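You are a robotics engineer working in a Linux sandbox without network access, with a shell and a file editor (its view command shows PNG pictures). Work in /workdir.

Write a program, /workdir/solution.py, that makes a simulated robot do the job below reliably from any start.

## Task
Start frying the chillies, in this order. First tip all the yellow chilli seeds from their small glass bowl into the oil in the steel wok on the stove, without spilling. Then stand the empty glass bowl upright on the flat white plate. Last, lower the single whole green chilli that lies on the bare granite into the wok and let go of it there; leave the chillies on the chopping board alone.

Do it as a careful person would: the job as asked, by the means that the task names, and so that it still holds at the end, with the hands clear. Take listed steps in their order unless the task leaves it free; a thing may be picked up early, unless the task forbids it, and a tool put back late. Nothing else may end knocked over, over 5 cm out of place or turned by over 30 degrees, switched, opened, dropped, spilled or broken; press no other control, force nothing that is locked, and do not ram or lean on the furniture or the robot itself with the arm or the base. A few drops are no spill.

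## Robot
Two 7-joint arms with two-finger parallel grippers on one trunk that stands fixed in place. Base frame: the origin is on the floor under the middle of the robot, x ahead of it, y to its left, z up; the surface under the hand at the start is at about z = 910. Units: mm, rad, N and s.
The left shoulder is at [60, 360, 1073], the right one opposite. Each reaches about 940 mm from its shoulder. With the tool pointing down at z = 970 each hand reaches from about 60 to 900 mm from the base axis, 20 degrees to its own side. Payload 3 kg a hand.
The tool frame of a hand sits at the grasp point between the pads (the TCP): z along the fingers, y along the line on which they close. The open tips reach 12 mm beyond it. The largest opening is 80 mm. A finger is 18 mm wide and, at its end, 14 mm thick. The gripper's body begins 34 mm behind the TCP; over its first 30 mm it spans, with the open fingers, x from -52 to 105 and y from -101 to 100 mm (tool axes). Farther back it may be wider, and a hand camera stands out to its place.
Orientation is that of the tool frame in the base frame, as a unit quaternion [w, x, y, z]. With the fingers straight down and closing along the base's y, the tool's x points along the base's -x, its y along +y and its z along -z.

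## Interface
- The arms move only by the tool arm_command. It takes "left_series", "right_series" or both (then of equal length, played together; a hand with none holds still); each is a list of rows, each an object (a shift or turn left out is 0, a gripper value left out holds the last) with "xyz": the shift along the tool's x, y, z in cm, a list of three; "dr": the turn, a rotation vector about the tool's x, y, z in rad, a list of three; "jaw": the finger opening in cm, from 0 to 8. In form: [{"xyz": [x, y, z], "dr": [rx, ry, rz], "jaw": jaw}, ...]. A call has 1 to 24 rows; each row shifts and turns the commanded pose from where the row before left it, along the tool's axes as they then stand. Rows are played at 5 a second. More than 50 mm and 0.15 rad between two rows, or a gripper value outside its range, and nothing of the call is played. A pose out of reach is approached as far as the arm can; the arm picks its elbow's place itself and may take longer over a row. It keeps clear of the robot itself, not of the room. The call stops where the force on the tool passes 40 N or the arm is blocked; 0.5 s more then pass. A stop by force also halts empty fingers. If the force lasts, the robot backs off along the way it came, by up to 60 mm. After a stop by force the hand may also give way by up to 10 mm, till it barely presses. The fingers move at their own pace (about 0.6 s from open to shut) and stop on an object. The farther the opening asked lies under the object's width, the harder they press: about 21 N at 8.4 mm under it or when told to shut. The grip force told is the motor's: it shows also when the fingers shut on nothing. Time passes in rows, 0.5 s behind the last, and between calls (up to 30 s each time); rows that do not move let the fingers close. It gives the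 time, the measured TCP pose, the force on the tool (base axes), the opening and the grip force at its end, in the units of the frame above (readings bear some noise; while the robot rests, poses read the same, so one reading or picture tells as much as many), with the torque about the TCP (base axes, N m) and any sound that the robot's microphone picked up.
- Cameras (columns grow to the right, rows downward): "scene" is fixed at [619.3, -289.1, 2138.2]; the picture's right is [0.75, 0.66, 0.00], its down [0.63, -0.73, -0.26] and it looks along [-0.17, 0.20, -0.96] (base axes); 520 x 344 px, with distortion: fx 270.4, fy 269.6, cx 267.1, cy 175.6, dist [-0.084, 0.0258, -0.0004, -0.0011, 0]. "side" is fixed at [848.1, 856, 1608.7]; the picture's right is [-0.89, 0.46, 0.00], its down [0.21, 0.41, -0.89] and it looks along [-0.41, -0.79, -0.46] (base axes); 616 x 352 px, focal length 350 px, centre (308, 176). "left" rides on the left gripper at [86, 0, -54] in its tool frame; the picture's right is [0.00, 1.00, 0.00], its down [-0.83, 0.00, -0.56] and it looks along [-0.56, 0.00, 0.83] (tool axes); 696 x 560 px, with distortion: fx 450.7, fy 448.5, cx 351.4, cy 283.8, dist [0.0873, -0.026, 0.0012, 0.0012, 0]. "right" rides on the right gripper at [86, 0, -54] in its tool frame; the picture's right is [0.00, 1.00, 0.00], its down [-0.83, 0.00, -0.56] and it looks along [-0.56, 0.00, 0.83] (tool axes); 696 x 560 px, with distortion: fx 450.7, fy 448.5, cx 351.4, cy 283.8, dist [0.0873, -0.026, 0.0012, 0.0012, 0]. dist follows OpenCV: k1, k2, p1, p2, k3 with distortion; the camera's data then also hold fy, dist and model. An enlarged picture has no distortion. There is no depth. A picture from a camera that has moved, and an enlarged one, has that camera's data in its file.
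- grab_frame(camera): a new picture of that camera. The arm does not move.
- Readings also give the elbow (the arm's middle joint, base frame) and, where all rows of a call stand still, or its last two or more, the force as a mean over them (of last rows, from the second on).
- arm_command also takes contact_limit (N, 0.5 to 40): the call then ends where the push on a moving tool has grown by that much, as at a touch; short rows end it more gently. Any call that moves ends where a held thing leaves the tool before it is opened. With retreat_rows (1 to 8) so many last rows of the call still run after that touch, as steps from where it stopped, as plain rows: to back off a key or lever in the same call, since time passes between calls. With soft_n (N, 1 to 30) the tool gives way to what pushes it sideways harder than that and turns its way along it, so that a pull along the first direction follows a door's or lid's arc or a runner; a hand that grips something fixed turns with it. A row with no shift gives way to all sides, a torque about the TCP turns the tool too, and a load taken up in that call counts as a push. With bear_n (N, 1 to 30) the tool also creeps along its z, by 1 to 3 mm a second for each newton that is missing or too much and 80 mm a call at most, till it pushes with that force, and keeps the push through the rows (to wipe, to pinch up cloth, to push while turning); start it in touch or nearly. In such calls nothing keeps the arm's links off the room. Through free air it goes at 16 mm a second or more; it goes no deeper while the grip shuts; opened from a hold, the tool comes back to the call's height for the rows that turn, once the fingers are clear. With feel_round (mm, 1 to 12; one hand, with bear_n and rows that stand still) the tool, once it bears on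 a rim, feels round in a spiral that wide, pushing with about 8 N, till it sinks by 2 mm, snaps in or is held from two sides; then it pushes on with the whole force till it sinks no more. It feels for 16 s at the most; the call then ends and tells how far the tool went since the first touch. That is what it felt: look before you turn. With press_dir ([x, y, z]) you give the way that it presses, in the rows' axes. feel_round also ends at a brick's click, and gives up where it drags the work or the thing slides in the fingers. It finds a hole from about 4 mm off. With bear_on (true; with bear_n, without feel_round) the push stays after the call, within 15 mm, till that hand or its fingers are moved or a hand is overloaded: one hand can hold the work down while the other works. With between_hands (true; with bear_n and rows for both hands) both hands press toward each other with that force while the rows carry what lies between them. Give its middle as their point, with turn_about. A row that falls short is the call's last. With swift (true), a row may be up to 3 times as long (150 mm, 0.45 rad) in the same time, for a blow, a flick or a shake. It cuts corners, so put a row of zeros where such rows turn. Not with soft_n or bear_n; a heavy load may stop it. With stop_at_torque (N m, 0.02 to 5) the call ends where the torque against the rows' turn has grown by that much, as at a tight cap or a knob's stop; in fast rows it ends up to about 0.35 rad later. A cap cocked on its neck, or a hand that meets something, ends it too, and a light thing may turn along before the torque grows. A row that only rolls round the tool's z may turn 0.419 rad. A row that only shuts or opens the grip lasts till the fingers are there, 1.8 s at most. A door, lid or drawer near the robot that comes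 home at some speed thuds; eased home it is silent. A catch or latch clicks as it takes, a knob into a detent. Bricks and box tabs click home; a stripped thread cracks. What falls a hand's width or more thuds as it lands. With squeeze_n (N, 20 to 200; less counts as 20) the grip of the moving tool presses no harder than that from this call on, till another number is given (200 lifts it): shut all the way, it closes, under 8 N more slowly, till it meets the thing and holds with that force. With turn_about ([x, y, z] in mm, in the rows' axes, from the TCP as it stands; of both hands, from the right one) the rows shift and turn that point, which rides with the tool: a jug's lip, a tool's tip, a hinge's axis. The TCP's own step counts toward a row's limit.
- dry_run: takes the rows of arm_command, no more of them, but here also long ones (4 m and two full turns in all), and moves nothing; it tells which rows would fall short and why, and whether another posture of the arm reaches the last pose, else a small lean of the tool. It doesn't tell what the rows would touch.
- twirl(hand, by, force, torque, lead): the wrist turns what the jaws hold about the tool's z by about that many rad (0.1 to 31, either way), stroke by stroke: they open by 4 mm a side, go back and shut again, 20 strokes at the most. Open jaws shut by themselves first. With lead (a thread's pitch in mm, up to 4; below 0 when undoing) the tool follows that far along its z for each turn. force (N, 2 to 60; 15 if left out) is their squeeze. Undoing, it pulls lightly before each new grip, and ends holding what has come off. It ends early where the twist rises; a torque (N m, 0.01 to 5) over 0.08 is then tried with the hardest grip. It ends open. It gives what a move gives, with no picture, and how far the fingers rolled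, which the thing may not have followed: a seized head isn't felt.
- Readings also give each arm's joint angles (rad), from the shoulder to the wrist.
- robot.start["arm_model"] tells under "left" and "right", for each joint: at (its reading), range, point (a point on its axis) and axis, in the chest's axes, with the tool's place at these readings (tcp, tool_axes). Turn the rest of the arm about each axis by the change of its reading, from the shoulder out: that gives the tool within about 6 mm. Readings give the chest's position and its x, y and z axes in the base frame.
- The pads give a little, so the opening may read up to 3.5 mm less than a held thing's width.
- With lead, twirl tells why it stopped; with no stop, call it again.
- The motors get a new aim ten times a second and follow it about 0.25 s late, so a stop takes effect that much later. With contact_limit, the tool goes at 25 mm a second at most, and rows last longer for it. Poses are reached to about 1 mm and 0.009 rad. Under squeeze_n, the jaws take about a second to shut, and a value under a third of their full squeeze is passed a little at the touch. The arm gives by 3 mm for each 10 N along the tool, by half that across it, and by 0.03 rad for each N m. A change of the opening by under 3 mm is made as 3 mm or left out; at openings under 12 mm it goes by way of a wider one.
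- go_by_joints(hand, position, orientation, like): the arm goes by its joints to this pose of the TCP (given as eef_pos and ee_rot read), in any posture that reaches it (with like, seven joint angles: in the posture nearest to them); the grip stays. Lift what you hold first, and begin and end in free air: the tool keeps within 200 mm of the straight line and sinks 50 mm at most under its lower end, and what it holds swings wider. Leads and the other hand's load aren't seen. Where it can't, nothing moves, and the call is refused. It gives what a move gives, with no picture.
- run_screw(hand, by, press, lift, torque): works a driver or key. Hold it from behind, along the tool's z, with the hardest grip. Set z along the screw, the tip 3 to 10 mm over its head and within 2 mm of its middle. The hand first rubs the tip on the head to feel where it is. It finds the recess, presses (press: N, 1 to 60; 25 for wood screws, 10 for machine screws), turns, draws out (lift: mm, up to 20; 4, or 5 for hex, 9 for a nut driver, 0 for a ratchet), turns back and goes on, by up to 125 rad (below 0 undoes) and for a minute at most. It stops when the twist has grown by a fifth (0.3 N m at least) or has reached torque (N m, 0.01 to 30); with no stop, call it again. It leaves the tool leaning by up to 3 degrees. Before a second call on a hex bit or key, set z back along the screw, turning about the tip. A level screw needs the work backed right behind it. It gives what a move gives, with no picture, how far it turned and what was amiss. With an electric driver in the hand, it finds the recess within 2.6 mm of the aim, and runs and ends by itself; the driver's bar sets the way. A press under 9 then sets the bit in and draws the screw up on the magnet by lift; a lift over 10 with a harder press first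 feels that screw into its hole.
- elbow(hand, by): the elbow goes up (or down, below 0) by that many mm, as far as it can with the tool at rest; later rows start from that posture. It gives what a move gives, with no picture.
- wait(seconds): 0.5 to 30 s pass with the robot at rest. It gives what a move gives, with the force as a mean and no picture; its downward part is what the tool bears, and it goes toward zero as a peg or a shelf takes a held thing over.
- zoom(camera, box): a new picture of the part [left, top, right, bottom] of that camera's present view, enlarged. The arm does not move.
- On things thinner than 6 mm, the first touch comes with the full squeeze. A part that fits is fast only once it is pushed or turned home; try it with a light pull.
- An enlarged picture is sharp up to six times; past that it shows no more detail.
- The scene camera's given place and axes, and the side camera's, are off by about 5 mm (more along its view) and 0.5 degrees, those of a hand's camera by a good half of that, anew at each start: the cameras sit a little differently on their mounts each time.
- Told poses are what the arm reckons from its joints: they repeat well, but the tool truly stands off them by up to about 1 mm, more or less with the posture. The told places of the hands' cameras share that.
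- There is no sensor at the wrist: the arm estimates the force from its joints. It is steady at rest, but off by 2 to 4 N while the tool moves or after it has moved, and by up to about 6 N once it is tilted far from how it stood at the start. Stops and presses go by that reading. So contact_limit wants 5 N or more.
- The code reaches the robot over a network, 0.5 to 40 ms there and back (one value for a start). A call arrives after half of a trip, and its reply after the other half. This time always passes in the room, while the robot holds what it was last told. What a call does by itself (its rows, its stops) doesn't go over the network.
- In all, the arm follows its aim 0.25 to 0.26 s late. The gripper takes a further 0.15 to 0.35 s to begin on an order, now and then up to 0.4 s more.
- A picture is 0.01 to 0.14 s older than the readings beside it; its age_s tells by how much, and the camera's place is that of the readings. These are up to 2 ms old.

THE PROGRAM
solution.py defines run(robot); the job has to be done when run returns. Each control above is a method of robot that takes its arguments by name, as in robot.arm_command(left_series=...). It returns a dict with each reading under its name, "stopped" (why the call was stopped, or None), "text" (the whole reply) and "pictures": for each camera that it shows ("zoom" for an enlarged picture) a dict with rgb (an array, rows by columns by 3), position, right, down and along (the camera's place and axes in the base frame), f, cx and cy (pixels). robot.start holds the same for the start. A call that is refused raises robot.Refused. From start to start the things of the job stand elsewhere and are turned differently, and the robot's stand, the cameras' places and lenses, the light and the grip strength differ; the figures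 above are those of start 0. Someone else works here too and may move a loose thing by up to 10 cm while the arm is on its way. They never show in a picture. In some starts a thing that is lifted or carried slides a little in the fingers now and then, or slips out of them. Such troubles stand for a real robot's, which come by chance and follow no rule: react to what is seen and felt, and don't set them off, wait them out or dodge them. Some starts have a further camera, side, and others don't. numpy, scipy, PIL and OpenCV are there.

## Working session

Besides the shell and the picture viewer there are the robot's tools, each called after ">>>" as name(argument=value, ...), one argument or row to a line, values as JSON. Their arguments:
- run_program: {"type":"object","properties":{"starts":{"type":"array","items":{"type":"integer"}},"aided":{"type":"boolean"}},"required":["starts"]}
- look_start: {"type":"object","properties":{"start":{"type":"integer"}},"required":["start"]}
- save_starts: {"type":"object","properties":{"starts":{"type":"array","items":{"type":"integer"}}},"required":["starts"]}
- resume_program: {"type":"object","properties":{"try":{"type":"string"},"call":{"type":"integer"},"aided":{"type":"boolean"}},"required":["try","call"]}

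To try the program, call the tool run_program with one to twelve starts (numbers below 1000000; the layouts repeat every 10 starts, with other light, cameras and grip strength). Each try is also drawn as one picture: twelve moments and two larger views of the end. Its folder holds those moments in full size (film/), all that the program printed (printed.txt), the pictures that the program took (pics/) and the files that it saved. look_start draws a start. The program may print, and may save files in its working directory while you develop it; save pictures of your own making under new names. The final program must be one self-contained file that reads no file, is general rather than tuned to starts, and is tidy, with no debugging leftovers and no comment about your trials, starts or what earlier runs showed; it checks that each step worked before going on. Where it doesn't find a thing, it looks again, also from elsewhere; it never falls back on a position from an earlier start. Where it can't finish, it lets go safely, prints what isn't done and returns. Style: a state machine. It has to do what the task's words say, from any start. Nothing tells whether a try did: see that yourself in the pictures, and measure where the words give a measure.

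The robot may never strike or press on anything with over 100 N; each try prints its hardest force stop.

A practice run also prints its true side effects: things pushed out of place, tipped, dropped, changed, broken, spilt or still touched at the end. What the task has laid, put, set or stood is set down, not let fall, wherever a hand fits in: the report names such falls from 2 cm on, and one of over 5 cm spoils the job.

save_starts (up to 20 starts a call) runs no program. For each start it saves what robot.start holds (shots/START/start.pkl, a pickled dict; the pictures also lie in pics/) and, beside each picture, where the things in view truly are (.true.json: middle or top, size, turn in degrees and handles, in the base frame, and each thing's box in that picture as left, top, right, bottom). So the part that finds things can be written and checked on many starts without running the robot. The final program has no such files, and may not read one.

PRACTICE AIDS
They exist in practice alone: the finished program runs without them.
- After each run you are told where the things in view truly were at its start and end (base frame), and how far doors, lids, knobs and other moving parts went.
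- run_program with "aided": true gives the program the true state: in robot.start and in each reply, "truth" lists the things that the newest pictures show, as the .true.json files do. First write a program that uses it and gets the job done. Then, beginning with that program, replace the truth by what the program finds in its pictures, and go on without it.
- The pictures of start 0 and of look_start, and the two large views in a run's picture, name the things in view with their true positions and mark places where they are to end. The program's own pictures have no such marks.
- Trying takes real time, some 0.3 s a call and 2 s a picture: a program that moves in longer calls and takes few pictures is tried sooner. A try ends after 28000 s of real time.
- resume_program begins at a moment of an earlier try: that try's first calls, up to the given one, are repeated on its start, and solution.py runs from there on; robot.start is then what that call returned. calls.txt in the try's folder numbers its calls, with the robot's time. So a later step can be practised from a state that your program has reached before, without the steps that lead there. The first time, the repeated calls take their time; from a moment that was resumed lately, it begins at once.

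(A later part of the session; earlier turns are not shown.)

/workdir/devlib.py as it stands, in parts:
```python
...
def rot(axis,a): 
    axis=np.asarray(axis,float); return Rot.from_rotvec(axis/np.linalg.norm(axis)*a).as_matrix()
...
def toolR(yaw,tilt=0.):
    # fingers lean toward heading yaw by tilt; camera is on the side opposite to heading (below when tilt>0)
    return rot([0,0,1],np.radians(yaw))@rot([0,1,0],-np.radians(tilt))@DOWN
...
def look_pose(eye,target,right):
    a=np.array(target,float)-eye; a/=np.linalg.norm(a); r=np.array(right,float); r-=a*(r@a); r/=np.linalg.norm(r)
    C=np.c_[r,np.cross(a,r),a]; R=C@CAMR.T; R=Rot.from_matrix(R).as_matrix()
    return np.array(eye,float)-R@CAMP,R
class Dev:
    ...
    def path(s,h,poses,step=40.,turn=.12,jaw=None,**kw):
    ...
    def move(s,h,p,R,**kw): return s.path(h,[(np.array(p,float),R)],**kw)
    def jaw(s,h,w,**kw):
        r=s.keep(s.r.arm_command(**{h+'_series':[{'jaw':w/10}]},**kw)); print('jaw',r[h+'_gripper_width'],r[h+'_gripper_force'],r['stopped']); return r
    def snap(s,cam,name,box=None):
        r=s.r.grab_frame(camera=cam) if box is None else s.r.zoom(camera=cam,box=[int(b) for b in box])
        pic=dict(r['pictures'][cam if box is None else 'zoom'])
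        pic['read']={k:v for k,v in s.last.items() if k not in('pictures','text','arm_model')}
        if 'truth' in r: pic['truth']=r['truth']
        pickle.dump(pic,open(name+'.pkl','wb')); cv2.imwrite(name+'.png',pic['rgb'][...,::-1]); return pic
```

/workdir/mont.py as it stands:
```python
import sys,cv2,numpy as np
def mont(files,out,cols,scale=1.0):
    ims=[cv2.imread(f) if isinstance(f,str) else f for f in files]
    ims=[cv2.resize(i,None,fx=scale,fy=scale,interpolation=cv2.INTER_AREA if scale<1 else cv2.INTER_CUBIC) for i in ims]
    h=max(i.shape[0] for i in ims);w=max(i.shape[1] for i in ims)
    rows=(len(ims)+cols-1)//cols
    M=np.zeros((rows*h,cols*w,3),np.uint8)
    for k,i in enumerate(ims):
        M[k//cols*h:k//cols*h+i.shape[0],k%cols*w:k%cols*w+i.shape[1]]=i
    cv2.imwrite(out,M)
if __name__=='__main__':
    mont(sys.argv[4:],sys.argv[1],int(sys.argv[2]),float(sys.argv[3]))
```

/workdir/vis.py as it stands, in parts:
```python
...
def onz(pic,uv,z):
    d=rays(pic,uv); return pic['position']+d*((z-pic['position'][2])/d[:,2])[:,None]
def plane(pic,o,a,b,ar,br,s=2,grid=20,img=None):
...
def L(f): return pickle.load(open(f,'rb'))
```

View /workdir/v/a.png

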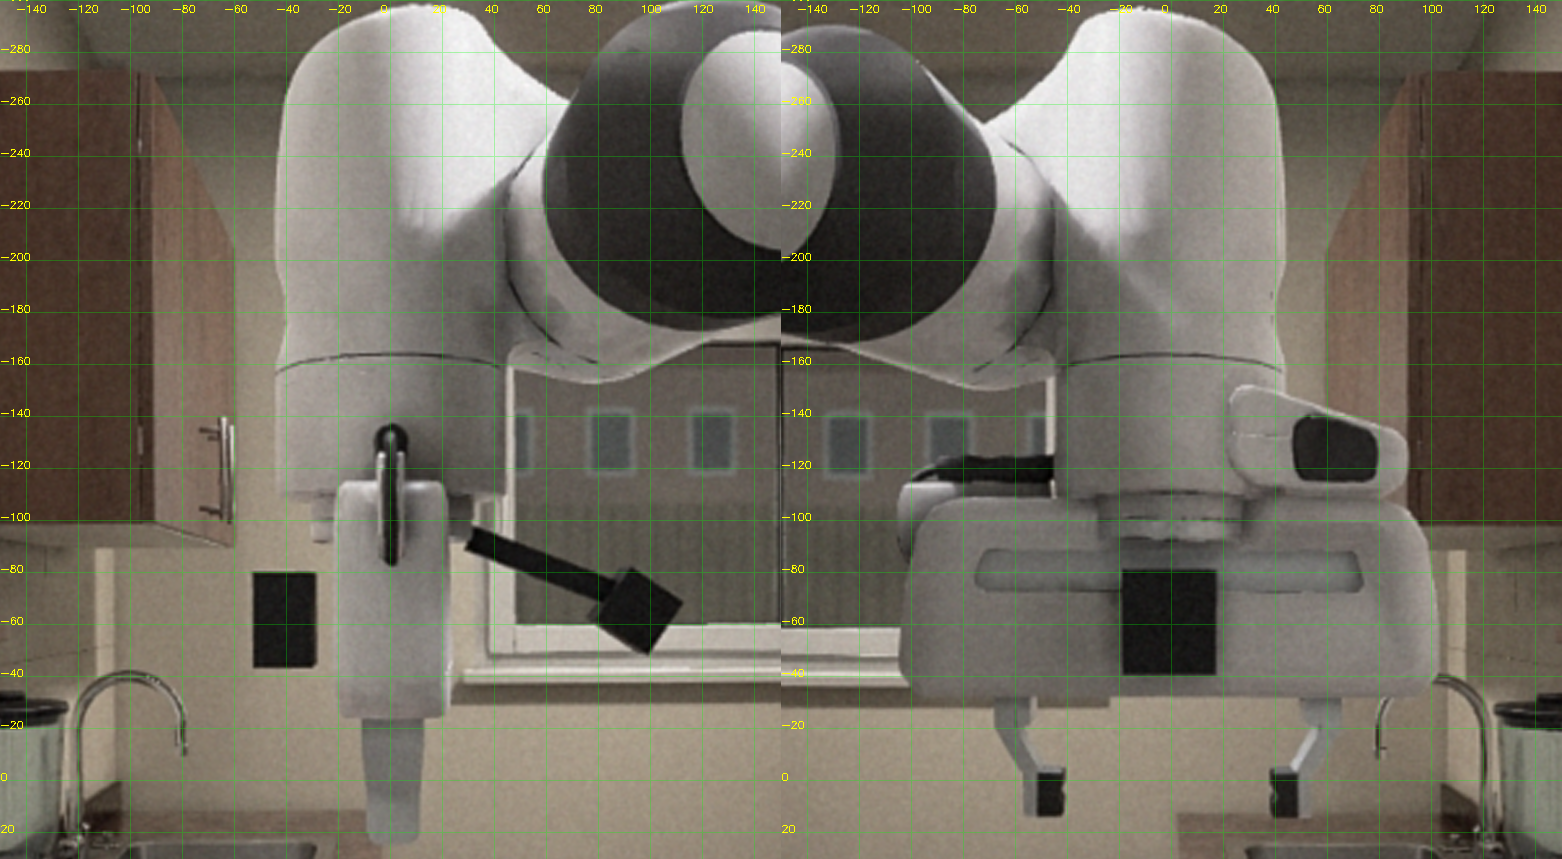

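>>> run_program(
  starts=[2],
  aided=true,
)

```text
start 2: the program ran to its end; ended at 15 s after 16 calls; force stops 0; side effects: none; picture: runs/003_start2/film.png
truly, at the start (base frame, mm): chilli seed bowl middle [678.0, 162.0, 929.0], turned 43.0 degrees; steel kadai middle [672.0, -210.0, 1076.0], turned -89.0 degrees; serving plate middle [449.0, 485.0, 920.0], turned -22.0 degrees; chilli middle [365.0, 266.0, 920.0], turned -72.0 degrees; steel skimmer middle [608.0, -265.0, 1103.0], turned -142.0 degrees
truly, at the end (base frame, mm): chilli seed bowl middle [678.0, 162.0, 929.0], turned 43.0 degrees; steel kadai middle [672.0, -210.0, 1076.0], turned -89.0 degrees; serving plate middle [449.0, 485.0, 920.0], turned -22.0 degrees; chilli middle [365.0, 266.0, 920.0], turned -72.0 degrees; top drawer unit drawer middle [562.0, 285.0, 779.0], slid to 0.0 (shut 0.0, open 475.0); fried fish piece middle [752.0, 353.0, 927.0], turned 112.0 degrees; fried fish piece middle [741.0, 395.0, 928.0], turned -179.0 degrees; fried fish piece middle [784.0, 312.0, 925.0], turned -19.0 degrees
truly, parts that move: igniter button slides from 0 (shut) to 6 (open) mm: -0 at the start, -0 to -0 on the way, -0 at the end; front left burner knob turns from 0 (shut) to 170 (open) degrees: 0 at the start, 0 to 0 on the way, 0 at the end; back left burner knob turns from 0 (shut) to 170 (open) degrees: 0 at the start, 0 to 0 on the way, 0 at the end; top drawer unit drawer slides from 0 (shut) to 475 (open) mm: 0 at the start, 0 to 0 on the way, 0 at the end
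right t 2.1 at [ 578.  -178.9 1347.9] err [-98.5  31.1  27.6] 8.89 F [0.4, -0.1, 0.5] w 79.9 0.0 q [0.272, 0.562, 0.049, 0.452, 0.094, 2.402, 0.375] pics []
right t 3.8 at [ 602.7 -169.  1277.4] err [-0.3 -0.8 -0.2] 0.21 F [-0.3, -1.1, 1.0] w 79.9 0.0 q [0.298, 0.202, 0.106, 1.253, -0.147, 1.826, 0.483] pics []
right t 6.3 at [ 330.1 -400.3 1399.9] err [ 0.1 -0.3 -0.1] 0.38 F [1.1, 0.9, 0.6] w 79.9 0.1 q [0.166, -0.679, -0.152, 1.805, -0.098, 2.009, 0.005] pics []
left t 8.4 at [ 621.7  221.8 1300.2] err [ 0.1 -0.2  0.4] 0.26 F [-1.5, 1.4, 0.1] w 79.9 0.0 q [0.155, 0.628, 0.147, 0.49, 0.003, 2.347, 0.288] pics []
left t 10.5 at [ 654.8  161.1 1065.1] err [-1.4 -0.9  0.9] 0.46 F [2.1, 1.4, 0.0] w 79.9 0.0 q [0.154, 0.328, 0.182, 1.627, -0.01, 1.318, 0.335] pics []
left t 12.7 at [ 559.7  162.8 1015. ] err [ 0.4  0.8 -0.8] 0.37 F [1.2, 0.6, -0.3] w 79.9 0.0 q [0.08, -0.094, 0.236, 2.506, -0.925, 0.211, 1.182] pics []
left t 15.2 at [ 368.6  266.5 1069.8] err [ 0.5  0.5 -0.7] 0.78 F [-0.3, -0.7, -1.1] w 79.9 0.1 q [0.36, -0.496, -0.105, 2.525, 0.044, 1.428, 0.253] pics []
```

```bash
cd /workdir; r=runs/003_start2; python3 mont.py v/a.png 3 0.9 $r/{w0,w1,b0,b2,b4,s0,b1,b3,c0}.png
```

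```text
(no output)
```

View /workdir/v/a.png

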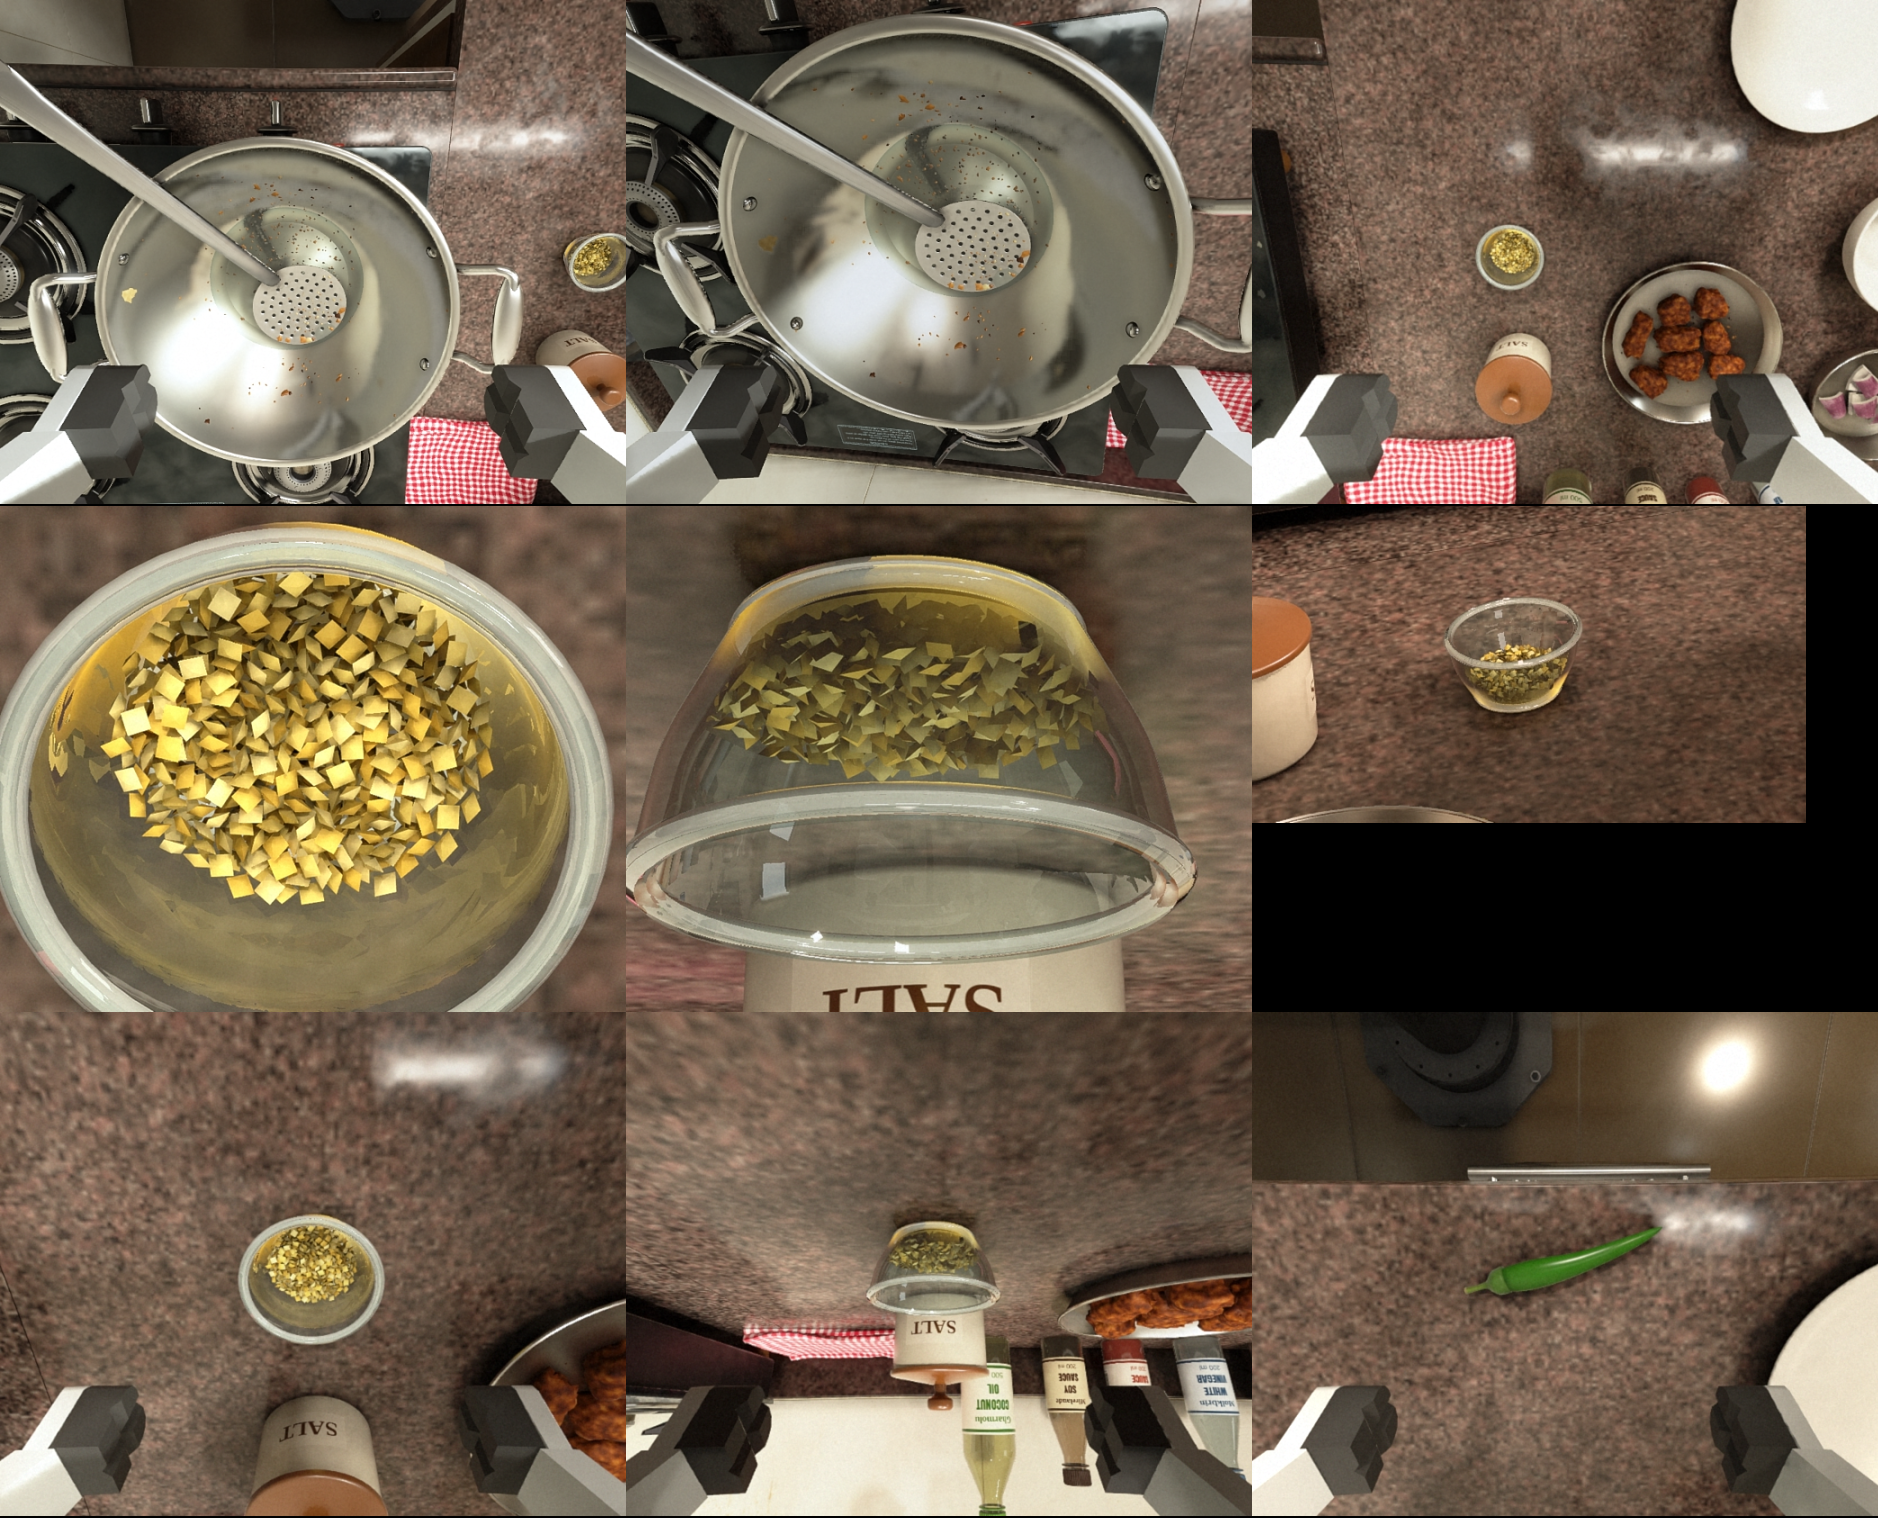

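```bash
cd /workdir; python3 -c "
from vis import *; from mont import mont
r='runs/003_start2/'
ims=[plane(L(r+'b4.pkl'),[678,162,910],[0,1,0],[0,0,-1],(-45,45),(-55,15),8,5),
plane(L(r+'b3.pkl'),[822,162,910],[0,1,0],[0,0,-1],(-80,80),(-110,15),4.5,10),
plane(L(r+'w0.pkl'),[672,-210,1131],[0,1,0],[1,0,0],(-220,220),(-200,200),1.7,20),
plane(L(r+'w0.pkl'),[672,-210,1040],[0,1,0],[1,0,0],(-110,110),(-100,100),3.4,10)]
mont(ims,'v/a.png',2)
p=L(r+'b0.pkl'); print(p['position'])
s=0.9
print('knob', onz(p,[[(1511-1252)/s,405/s]],995))
"

```

```text
[ 558.1  221.5 1378.9]
knob [[829.34352297 161.38925955 995.        ]]
```

View /workdir/v/a.png

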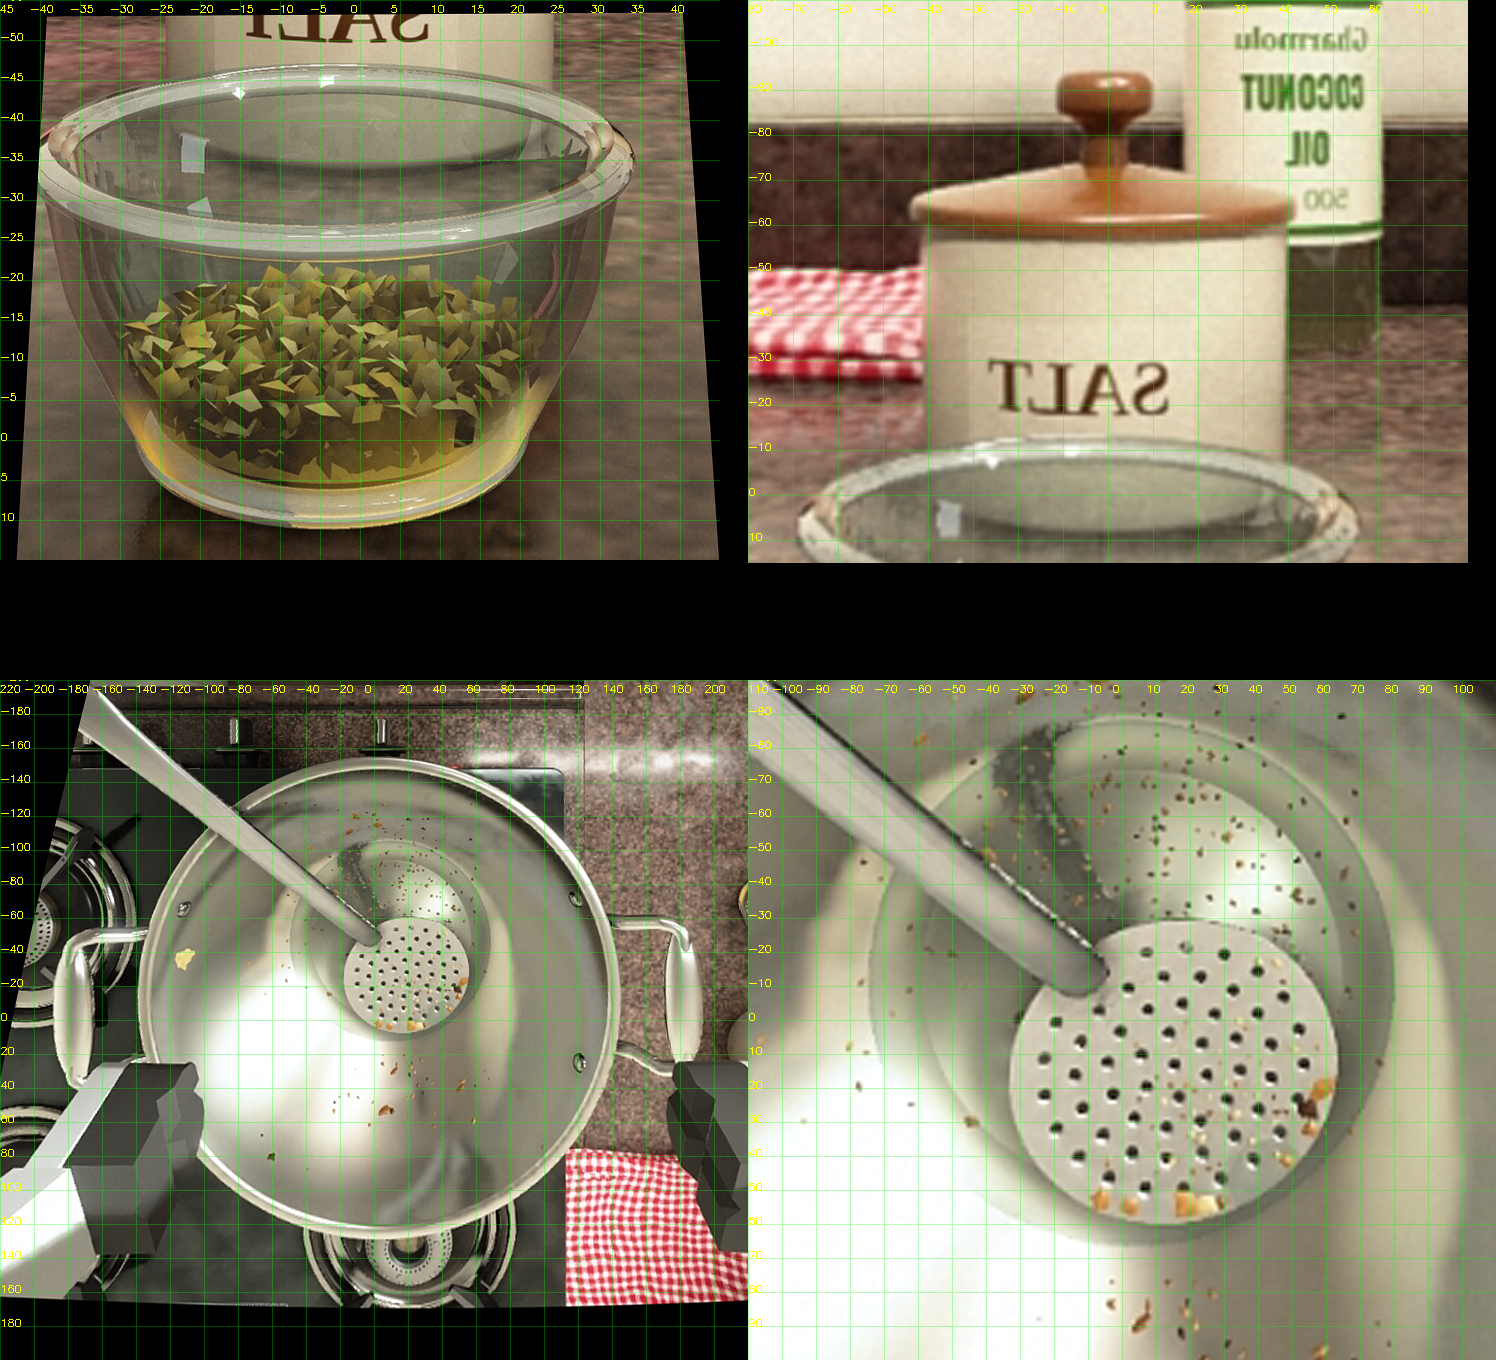

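```bash
cd /workdir; cat > e3.py <<'E'
def run(robot):
    d=Dev(robot); T={t['name']:t for t in robot.start['truth']}
    b=np.array(T['chilli seed bowl']['centre']); w=np.array(T['steel kadai']['centre']); c=np.array(T['chilli']['centre']); pl=np.array(T['serving plate']['centre'])
    d.move('right',[520,-420,1330],toolR(45))
    d.move('right',*look_pose(w+[0,-300,290],w+[-40,15,40],[-1,0,0]))
    d.path('left',[(b+[-50,0,350],toolR(-100)),(b+[0,0,120],toolR(-200))])
    d.move('left',b+[0,0,45],toolR(-200)); d.snap('left','a0')
    d.move('left',b+[0,0,14],toolR(-200),contact_limit=8)
    r=d.jaw('left',0,squeeze_n=25); d.snap('left','a1')
    d.move('left',b+[0,0,60],toolR(-200),step=15); p=d.snap('left','a2'); print(p['truth'][0])
    d.move('left',[b[0],b[1],1230],toolR(-200),step=30)
    u=np.array([np.cos(np.radians(160)),np.sin(np.radians(160)),0]); ax=np.cross([0,0,1],u)
    lip=np.array([w[0]-35,w[1]+15,1165.])
    def pose(a):
        Q=rot(ax,np.radians(a)); return lip-Q@(36*u+[0,0,6])+[0,0,max(0,30-a/2)],Q@toolR(-200)
    d.move('left',*pose(15),step=25)
    last=15
    for a in (35,50,60,70,80,90,100,110,120):
        d.path('left',[pose(x) for x in np.arange(last+2.5,a+.1,2.5)]); last=a
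        d.snap('left','l%03d'%a); p=d.snap('right','r%03d'%a,[200,130,500,430]); print(a,[t for t in p['truth'] if 'seed' in t['name']])
    d.path('left',[pose(x) for x in range(115,10,-5)])
    d.move('left',[b[0],b[1],1230],toolR(-200))
    d.snap('right','z',[200,130,500,430])
    d.move('left',pl+[0,0,80],toolR(-200))
    d.move('left',pl+[0,0,20],toolR(-200),contact_limit=6)
    d.jaw('left',80); d.move('left',pl+[0,0,180],toolR(-200)); d.snap('left','z2')
E
cat devlib.py e3.py > solution.py
```

```text
(no output)
```

>>> run_program(
  starts=[0],
  aided=true,
)

```text
start 0: the program ran to its end; ended at 55 s after 48 calls; force stops 0; side effects: none; picture: runs/004_start0/film.png
truly, at the start (base frame, mm): chilli seed bowl middle [531.0, 147.0, 929.0], turned -128.0 degrees; steel kadai middle [622.0, -210.0, 1076.0], turned -89.0 degrees; serving plate middle [427.0, 370.0, 920.0], turned 91.0 degrees; chilli middle [391.0, 106.0, 920.0], turned -5.0 degrees; steel skimmer middle [558.0, -265.0, 1103.0], turned -142.0 degrees; pan support middle [622.0, -210.0, 1012.0], turned -43.0 degrees; front left burner knob middle [472.0, -222.0, 954.0], turned to 0.0 degrees (shut 0.0, open 170.0)
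truly, at the end (base frame, mm): chilli seed bowl middle [428.0, 370.0, 935.0], turned -127.0 degrees; steel kadai middle [632.0, -215.0, 1076.0], turned -91.0 degrees; serving plate middle [427.0, 370.0, 920.0], turned 91.0 degrees; chilli middle [391.0, 106.0, 920.0], turned -5.0 degrees; steel skimmer middle [566.0, -269.0, 1103.0], turned -144.0 degrees; fried fish piece middle [691.0, 395.0, 928.0], turned -179.0 degrees; fried fish piece middle [702.0, 353.0, 927.0], turned 112.0 degrees; sauce bowl middle [615.0, 585.0, 944.0], turned -90.0 degrees; top drawer unit drawer middle [512.0, 285.0, 779.0], slid to 0.0 (shut 0.0, open 475.0); pan support middle [617.0, -525.0, 1012.0], turned -41.0 degrees; fried fish piece middle [735.0, 404.0, 927.0], turned 15.0 degrees; fried fish piece middle [737.0, 359.0, 925.0], turned -83.0 degrees; fried fish piece middle [734.0, 311.0, 925.0], turned -19.0 degrees; steel plate middle [745.0, 375.0, 920.0], turned -90.0 degrees; fried fish piece middle [775.0, 367.0, 924.0], turned -88.0 degrees; pan support middle [622.0, -210.0, 1012.0], turned -43.0 degrees
truly, parts that move: front left burner knob turns from 0 (shut) to 170 (open) degrees: 0 at the start, 0 to 0 on the way, 0 at the end; back left burner knob turns from 0 (shut) to 170 (open) degrees: 0 at the start, 0 to 0 on the way, 0 at the end; back right burner knob turns from 0 (shut) to 170 (open) degrees: 0 at the start, 0 to 0 on the way, 0 at the end; front right burner knob turns from 0 (shut) to 170 (open) degrees: 0 at the start, 0 to 0 on the way, 0 at the end; igniter button slides from 0 (shut) to 6 (open) mm: -0 at the start, -0 to -0 on the way, -0 at the end; top drawer unit drawer slides from 0 (shut) to 475 (open) mm: 0 at the start, 0 to 0 on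 the way, 0 at the end; second drawer unit drawer slides from 0 (shut) to 475 (open) mm: 0 at the start, 0 to 0 on the way, 0 at the end
rr [ 1.   0.3 -0.4] 0.4 F [1.1, 2.4, 0.2] w 71.4 20.7 q [1.621, 0.532, -1.03, 1.597, -1.67, 0.195, -0.969] pics []
80 [{'name': 'chilli seed bowl', 'centre': [612.0, -204.0, 1197.0], 'size': [73.0, 71.0, 39.0], 'yaw': -114.0, 'tilt': 79, 'foot_top_z': [1149.0, 1245.0]}]
left t 33.8 at [ 592.  -197.4 1201.1] err [-0.6 -0.3  0.1] 0.32 F [2.0, 2.4, -2.3] w 71.4 21.2 q [1.73, 0.562, -1.094, 1.632, -2.056, 0.354, -0.534] pics []
90 [{'name': 'chilli seed bowl', 'centre': [605.0, -202.0, 1201.0], 'size': [73.0, 71.0, 39.0], 'yaw': -110.0, 'tilt': 90, 'foot_top_z': [1156.0, 1246.0]}]
left t 35.2 at [ 586.7 -194.  1201.1] err [ 0.   0.9 -0.4] 0.27 F [2.8, 3.8, -2.7] w 71.1 20.7 q [1.808, 0.592, -1.129, 1.705, -2.22, 0.557, -0.339] pics []
100 [{'name': 'chilli seed bowl', 'centre': [600.0, -199.0, 1204.0], 'size': [73.0, 71.0, 39.0], 'yaw': -107.0, 'tilt': 99, 'foot_top_z': [1156.0, 1251.0]}]
left t 36.5 at [ 580.  -193.8 1201. ] err [-0.7 -1.1  0.1] 0.33 F [2.8, 4.3, -3.7] w 71.1 20.6 q [1.852, 0.646, -1.136, 1.765, -2.272, 0.782, -0.222] pics []
110 [{'name': 'chilli seed bowl', 'centre': [593.0, -198.0, 1206.0], 'size': [73.0, 71.0, 39.0], 'yaw': -104.0, 'tilt': 110, 'foot_top_z': [1158.0, 1255.0]}]
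left t 37.9 at [ 573.7 -189.7 1204.8] err [-1.3  0.9  5.6] 3.08 F [-4.3, 4.2, 13.1] w 71.1 21.3 q [1.876, 0.682, -1.145, 1.805, -2.297, 0.929, -0.154] pics []
120 [{'name': 'chilli seed bowl', 'centre': [585.0, -194.0, 1211.0], 'size': [73.0, 71.0, 39.0], 'yaw': -103.0, 'tilt': 116, 'foot_top_z': [1162.0, 1260.0]}]
left t 42.8 at [ 623.4 -207.3 1186.5] err [ 2.3  0.1 -4.5] 3.43 F [2.8, -0.4, 0.4] w 71.1 21.0 q [0.869, 0.801, -0.112, 0.66, -0.061, 1.395, -2.688] pics []
left t 46.2 at [ 530.3  145.5 1231.6] err [-0.7 -1.5  1.6] 0.27 F [0.3, -0.6, 1.0] w 71.1 20.5 q [0.623, -0.138, -0.18, 1.812, -0.023, 1.468, -3.042] pics []
left t 48.5 at [ 425.8  369.4 1000.2] err [-1.2 -0.6  0.2] 0.18 F [-0.6, 0.7, 0.1] w 71.1 20.7 q [0.461, -0.522, -0.501, 2.73, -0.309, 0.906, -3.276] pics []
STOP stopped in row 2 (left hand): the force on the tool changed by as much as was asked; the commanded pose now lies on the row's line, as far along as the tool got
left t 51.5 at [427.5 369.9 949.5] err [ 0.5 -0.1  9.5] 0.18 F [-1.6, -0.9, 0.7] w 71.1 21.0 q [0.48, -0.396, -0.552, 2.782, -0.309, 0.73, -3.29] pics []
jaw 80.2 0.0 None
left t 54.6 at [ 426.5  370.  1099.4] err [-0.5  0.  -0.6] 0.3 F [-0.3, -1.2, 0.8] w 80.2 0.0 q [0.469, -0.653, -0.431, 2.555, -0.281, 1.204, -3.266] pics []
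```

```bash
cd /workdir; r=runs/004_start0; head -22 $r/printed.txt | cut -c1-220; python3 mont.py v/a.png 4 0.65 $r/r{035,050,060,070,080,090,100,110,120}.png $r/z.png $r/z2.png $r/a0.png $r/a1.png $r/a2.png $r/l070.png $r/l120.png
```

```text
right t 2.7 at [ 519.1 -418.6 1330.7] err [-0.9  1.4  0.7] 0.27 F [-0.8, -0.4, -1.1] w 80.2 0.0 q [0.115, -0.237, -0.197, 1.655, -0.051, 1.721, -0.869] pics []
right t 5.6 at [ 613.5 -413.4 1340.8] err [ 0.7 -1.3  0.1] 0.38 F [-1.0, -1.0, 0.7] w 80.2 0.2 q [0.035, 0.229, -0.323, 1.072, 0.377, 2.0, -1.794] pics []
left t 12.6 at [ 531.1  146.4 1049.3] err [ 0.1 -0.6  0.3] 0.36 F [-0.1, -0.5, 0.4] w 80.2 0.1 q [0.641, -0.068, -0.211, 2.206, -0.021, 1.004, -3.054] pics []
left t 13.5 at [530.6 147.5 974.1] err [-0.4  0.5  0.1] 0.54 F [-2.0, -0.3, 1.1] w 80.2 0.0 q [0.63, 0.035, -0.208, 2.297, 0.017, 0.808, -3.074] pics []
left t 15.4 at [531.3 146.7 943.3] err [ 0.3 -0.3  0.3] 0.3 F [-0.5, -0.3, 0.9] w 80.2 0.0 q [0.627, 0.091, -0.201, 2.32, 0.023, 0.73, -3.084] pics []
jaw 71.1 21.0 None
left t 18.2 at [531.3 147.3 989.3] err [0.3 0.3 0.3] 0.36 F [-0.4, -0.1, 0.1] w 71.1 21.2 q [0.62, 0.014, -0.195, 2.276, 0.005, 0.857, -3.074] pics []
{'name': 'chilli seed bowl', 'centre': [531.0, 147.0, 976.0], 'size': [73.0, 71.0, 39.0], 'yaw': -127.0, 'tilt': 1, 'foot_top_z': [956.0, 995.0]}
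left t 20.5 at [ 531.1  147.6 1229.2] err [ 0.1  0.6 -0.8] 0.32 F [0.6, -0.9, -0.9] w 71.1 20.9 q [0.604, -0.141, -0.166, 1.822, -0.023, 1.459, -3.053] pics []
left t 24.1 at [ 618.3 -194.8 1192.1] err [-2.8 12.6  1.1] 0.48 F [-0.2, 0.1, -1.4] w 71.1 20.8 q [0.836, 0.871, -0.08, 0.497, -0.047, 1.545, -2.698] pics []
left t 26.2 at [ 617.9 -206.1 1195. ] err [-0.   0.2  1.8] 0.05 F [2.2, 0.8, 0.7] w 71.1 21.2 q [0.988, 0.494, -0.206, 1.274, -0.232, 0.846, -2.552] pics []
35 [{'name': 'chilli seed bowl', 'centre': [625.0, -209.0, 1183.0], 'size': [73.0, 71.0, 39.0], 'yaw': -124.0, 'tilt': 35, 'foot_top_z': [1142.0, 1225.0]}]
left t 28.1 at [ 613.8 -204.5 1192.2] err [ 0.7 -0.  -1.5] 0.22 F [1.6, 2.1, -1.0] w 71.1 20.5 q [1.101, 0.408, -0.34, 1.525, -0.527, 0.489, -2.278] pics []
50 [{'name': 'chilli seed bowl', 'centre': [624.0, -208.0, 1183.0], 'size': [73.0, 71.0, 39.0], 'yaw': -122.0, 'tilt': 50, 'foot_top_z': [1137.0, 1230.0]}]
left t 29.5 at [ 608.5 -202.9 1193.6] err [-0.3  0.   0.4] 0.32 F [0.8, 1.9, -1.6] w 71.4 21.2 q [1.237, 0.4, -0.518, 1.606, -0.834, 0.328, -1.951] pics []
60 [{'name': 'chilli seed bowl', 'centre': [620.0, -207.0, 1187.0], 'size': [73.0, 71.0, 39.0], 'yaw': -119.0, 'tilt': 60, 'foot_top_z': [1139.0, 1235.0]}]
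left t 31.1 at [ 603.2 -201.3 1197.1] err [-0.7 -0.2  0.3] 0.36 F [1.3, 1.7, -1.0] w 71.4 21.0 q [1.457, 0.454, -0.82, 1.621, -1.227, 0.201, -1.494] pics []
70 [{'name': 'chilli seed bowl', 'centre': [616.0, -206.0, 1193.0], 'size': [73.0, 71.0, 39.0], 'yaw': -116.0, 'tilt': 70, 'foot_top_z': [1144.0, 1241.0]}]
left t 32.4 at [ 599.4 -198.9 1199. ] err [ 1.   0.3 -0.4] 0.4 F [1.1, 2.4, 0.2] w 71.4 20.7 q [1.621, 0.532, -1.03, 1.597, -1.67, 0.195, -0.969] pics []
80 [{'name': 'chilli seed bowl', 'centre': [612.0, -204.0, 1197.0], 'size': [73.0, 71.0, 39.0], 'yaw': -114.0, 'tilt': 79, 'foot_top_z': [1149.0, 1245.0]}]
left t 33.8 at [ 592.  -197.4 1201.1] err [-0.6 -0.3  0.1] 0.32 F [2.0, 2.4, -2.3] w 71.4 21.2 q [1.73, 0.562, -1.094, 1.632, -2.056, 0.354, -0.534] pics []
90 [{'name': 'chilli seed bowl', 'centre': [605.0, -202.0, 1201.0], 'size': [73.0, 71.0, 39.0], 'yaw': -110.0, 'tilt': 90, 'foot_top_z': [1156.0, 1246.0]}]
```

View /workdir/v/a.png

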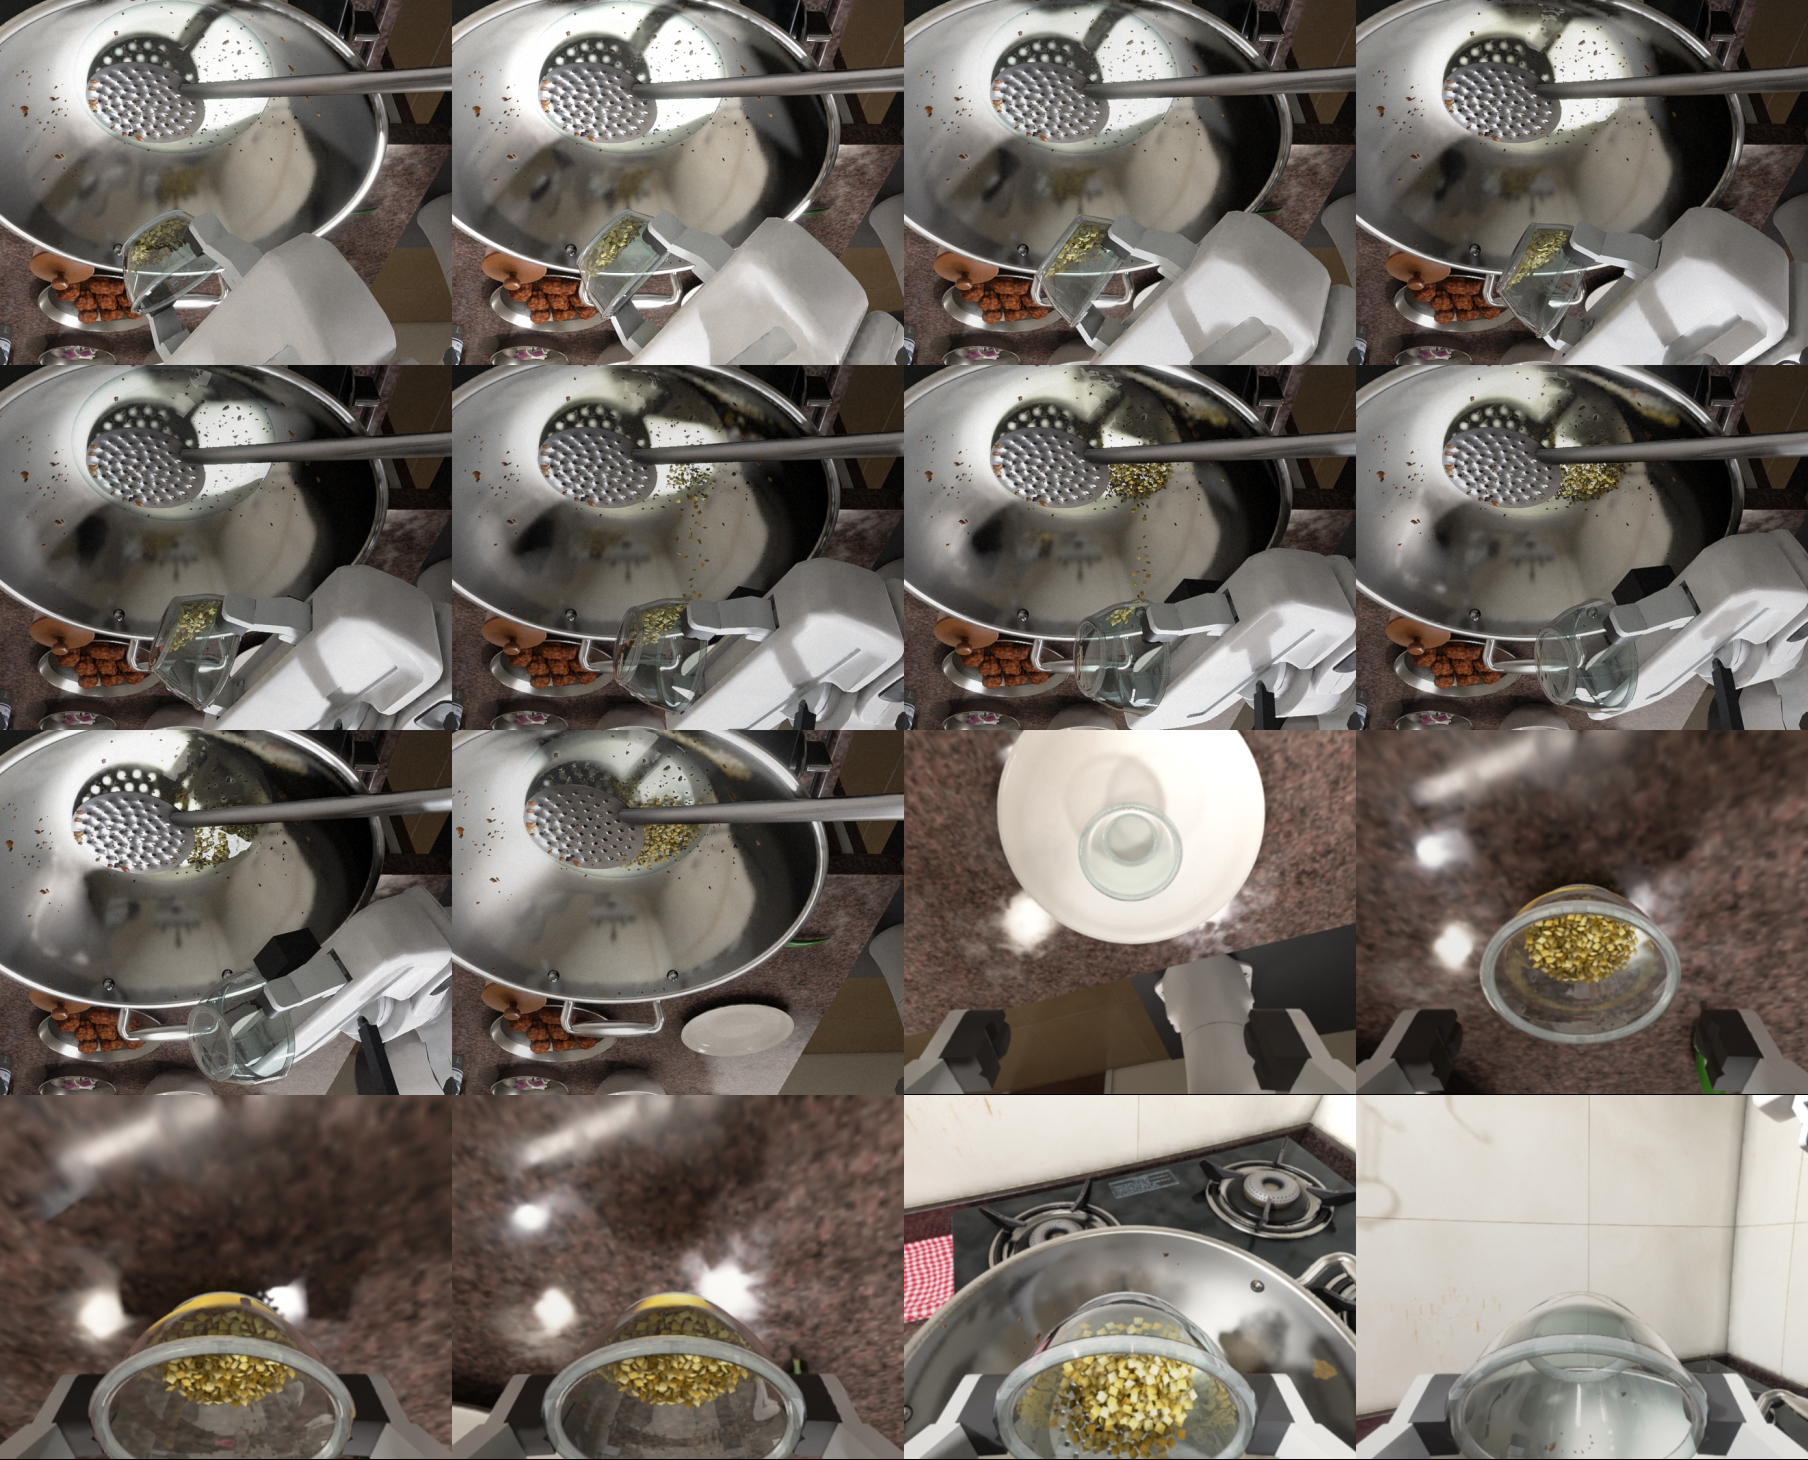

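```bash
cd /workdir; cat > kin.py <<'E'
class Chain:
    """Kinematics of one arm, from the robot's own joint model."""

    def __init__(self, start, hand):
        model = start["arm_model"][hand]
        chest, axes = np.array(start["chest position"], float), np.array(start["chest axes"], float)
        self.at = np.array(model["at"])
        self.low, self.high = np.array(model["range"]).T
        self.points = np.array(model["point"]) @ axes + chest
        self.axes = unit(np.array(model["axis"]) @ axes)
        self.tcp = np.array(model["tcp"]) @ axes + chest
        self.tool = Rot.from_matrix((np.array(model["tool_axes"]) @ axes).T).as_matrix()

    def forward(self, q):
        """TCP pose, and each joint's point and axis, at the joint angles q."""
        turns = Rot.from_rotvec(self.axes * (q - self.at)[:, None]).as_matrix()
        R, t = np.eye(3), np.zeros(3)
        points, axes = np.empty((7, 3)), np.empty((7, 3))
        for i in range(7):
            points[i], axes[i] = R @ self.points[i] + t, R @ self.axes[i]
            R = R @ turns[i]
            t = points[i] - R @ self.points[i]
        return R @ self.tcp + t, R @ self.tool, points, axes

    def solve(self, q, p, R):
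        """The posture nearest to q that reaches the pose, or None."""
        for _ in range(12):
            here, now, points, axes = self.forward(q)
            error = np.r_[(p - here) / 1000, 0.3 * Rot.from_matrix(R @ now.T).as_rotvec()]
            if np.abs(error).max() < 5e-4:
                return q
            J = np.vstack([np.cross(axes, here - points).T / 1000, 0.3 * axes.T])
            step = J.T @ np.linalg.solve(J @ J.T + 1e-5 * np.eye(6), error)
            q = np.clip(q + step * min(1, 0.3 / np.abs(step).max()), self.low, self.high)
        return None
E
cat > t1.py <<'E'
from vis import *
def unit(v): return v/np.linalg.norm(v,axis=-1,keepdims=True)
exec(open('kin.py').read())
s=L('shots/0/start.pkl'); c=Chain(s,'left'); q=np.array(s['left_joint angles'])
b=np.array([531.,147,929]); w=np.array([622,-210,1076.])
u=np.array([np.cos(np.radians(160)),np.sin(np.radians(160)),0]); ax=np.cross([0,0,1],u)
lip=np.array([w[0]-35,w[1]+15,1165.])
def pose(a):
    Q=rot(ax,np.radians(a)); return lip-Q@(36*u+[0,0,6])+[0,0,max(0,30-a/2)],Q@toolR(-200)
P=[(b+[-50,0,350],toolR(-100)),(b+[0,0,120],toolR(-200)),(b+[0,0,14],toolR(-200)),(np.array([531,147,1230.]),toolR(-200)),pose(20)]+[pose(a) for a in (35,50,60,70,80,90,100,110)]
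p,R,_,_=c.forward(q); t=time.time()
for p1,R1 in P:
    rv=Rot.from_matrix(R.T@R1).as_rotvec(); n=int(max(np.linalg.norm(p1-p)/40,np.linalg.norm(rv)/.1))+1
    for i in range(1,n+1):
        q2=c.solve(q,p+(p1-p)*i/n,R@Rot.from_rotvec(rv*i/n).as_matrix())
        if q2 is None: print('fail')
        else: q=q2
    p,R=p1,R1; print(q.round(2),c.forward(q)[2][[3,4]].round().tolist())
print(time.time()-t)
E
python3 t1.py
```

```text
[ 0.55 -0.26 -0.07  1.82 -0.02  1.58 -1.26] [[63.0, 365.0, 1400.0], [403.0, 188.0, 1486.0]]
[ 0.68 -0.07 -0.25  2.21 -0.02  1.   -3.05] [[118.0, 340.0, 1394.0], [451.0, 185.0, 1256.0]]
[ 0.67  0.09 -0.25  2.32  0.03  0.73 -3.09] [[158.0, 308.0, 1380.0], [450.0, 181.0, 1150.0]]
[ 0.69 -0.14 -0.24  1.82 -0.03  1.46 -3.04] [[99.0, 353.0, 1397.0], [452.0, 185.0, 1437.0]]
[ 0.88  0.73 -0.1   0.79 -0.09  1.32 -2.67] [[240.0, 156.0, 1255.0], [498.0, -120.0, 1359.0]]
[ 0.97  0.49 -0.18  1.28 -0.25  0.84 -2.54] [[197.0, 186.0, 1313.0], [467.0, -99.0, 1321.0]]
[ 1.09  0.4  -0.32  1.52 -0.54  0.5  -2.27] [[174.0, 198.0, 1333.0], [453.0, -74.0, 1283.0]]
[ 1.22  0.4  -0.51  1.61 -0.85  0.33 -1.95] [[162.0, 195.0, 1336.0], [453.0, -59.0, 1269.0]]
[ 1.41  0.44 -0.76  1.62 -1.25  0.23 -1.5 ] [[146.0, 184.0, 1334.0], [453.0, -53.0, 1274.0]]
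[ 1.59  0.5  -0.98  1.6  -1.71  0.23 -0.96] [[124.0, 165.0, 1327.0], [440.0, -65.0, 1285.0]]
[ 1.69  0.53 -1.04  1.64 -2.06  0.38 -0.57] [[107.0, 157.0, 1325.0], [414.0, -81.0, 1275.0]]
[ 1.76  0.54 -1.05  1.71 -2.24  0.6  -0.38] [[93.0, 152.0, 1322.0], [393.0, -90.0, 1246.0]]
[ 1.81  0.59 -1.07  1.78 -2.31  0.82 -0.25] [[81.0, 140.0, 1313.0], [378.0, -96.0, 1210.0]]
0.06780505180358887
```

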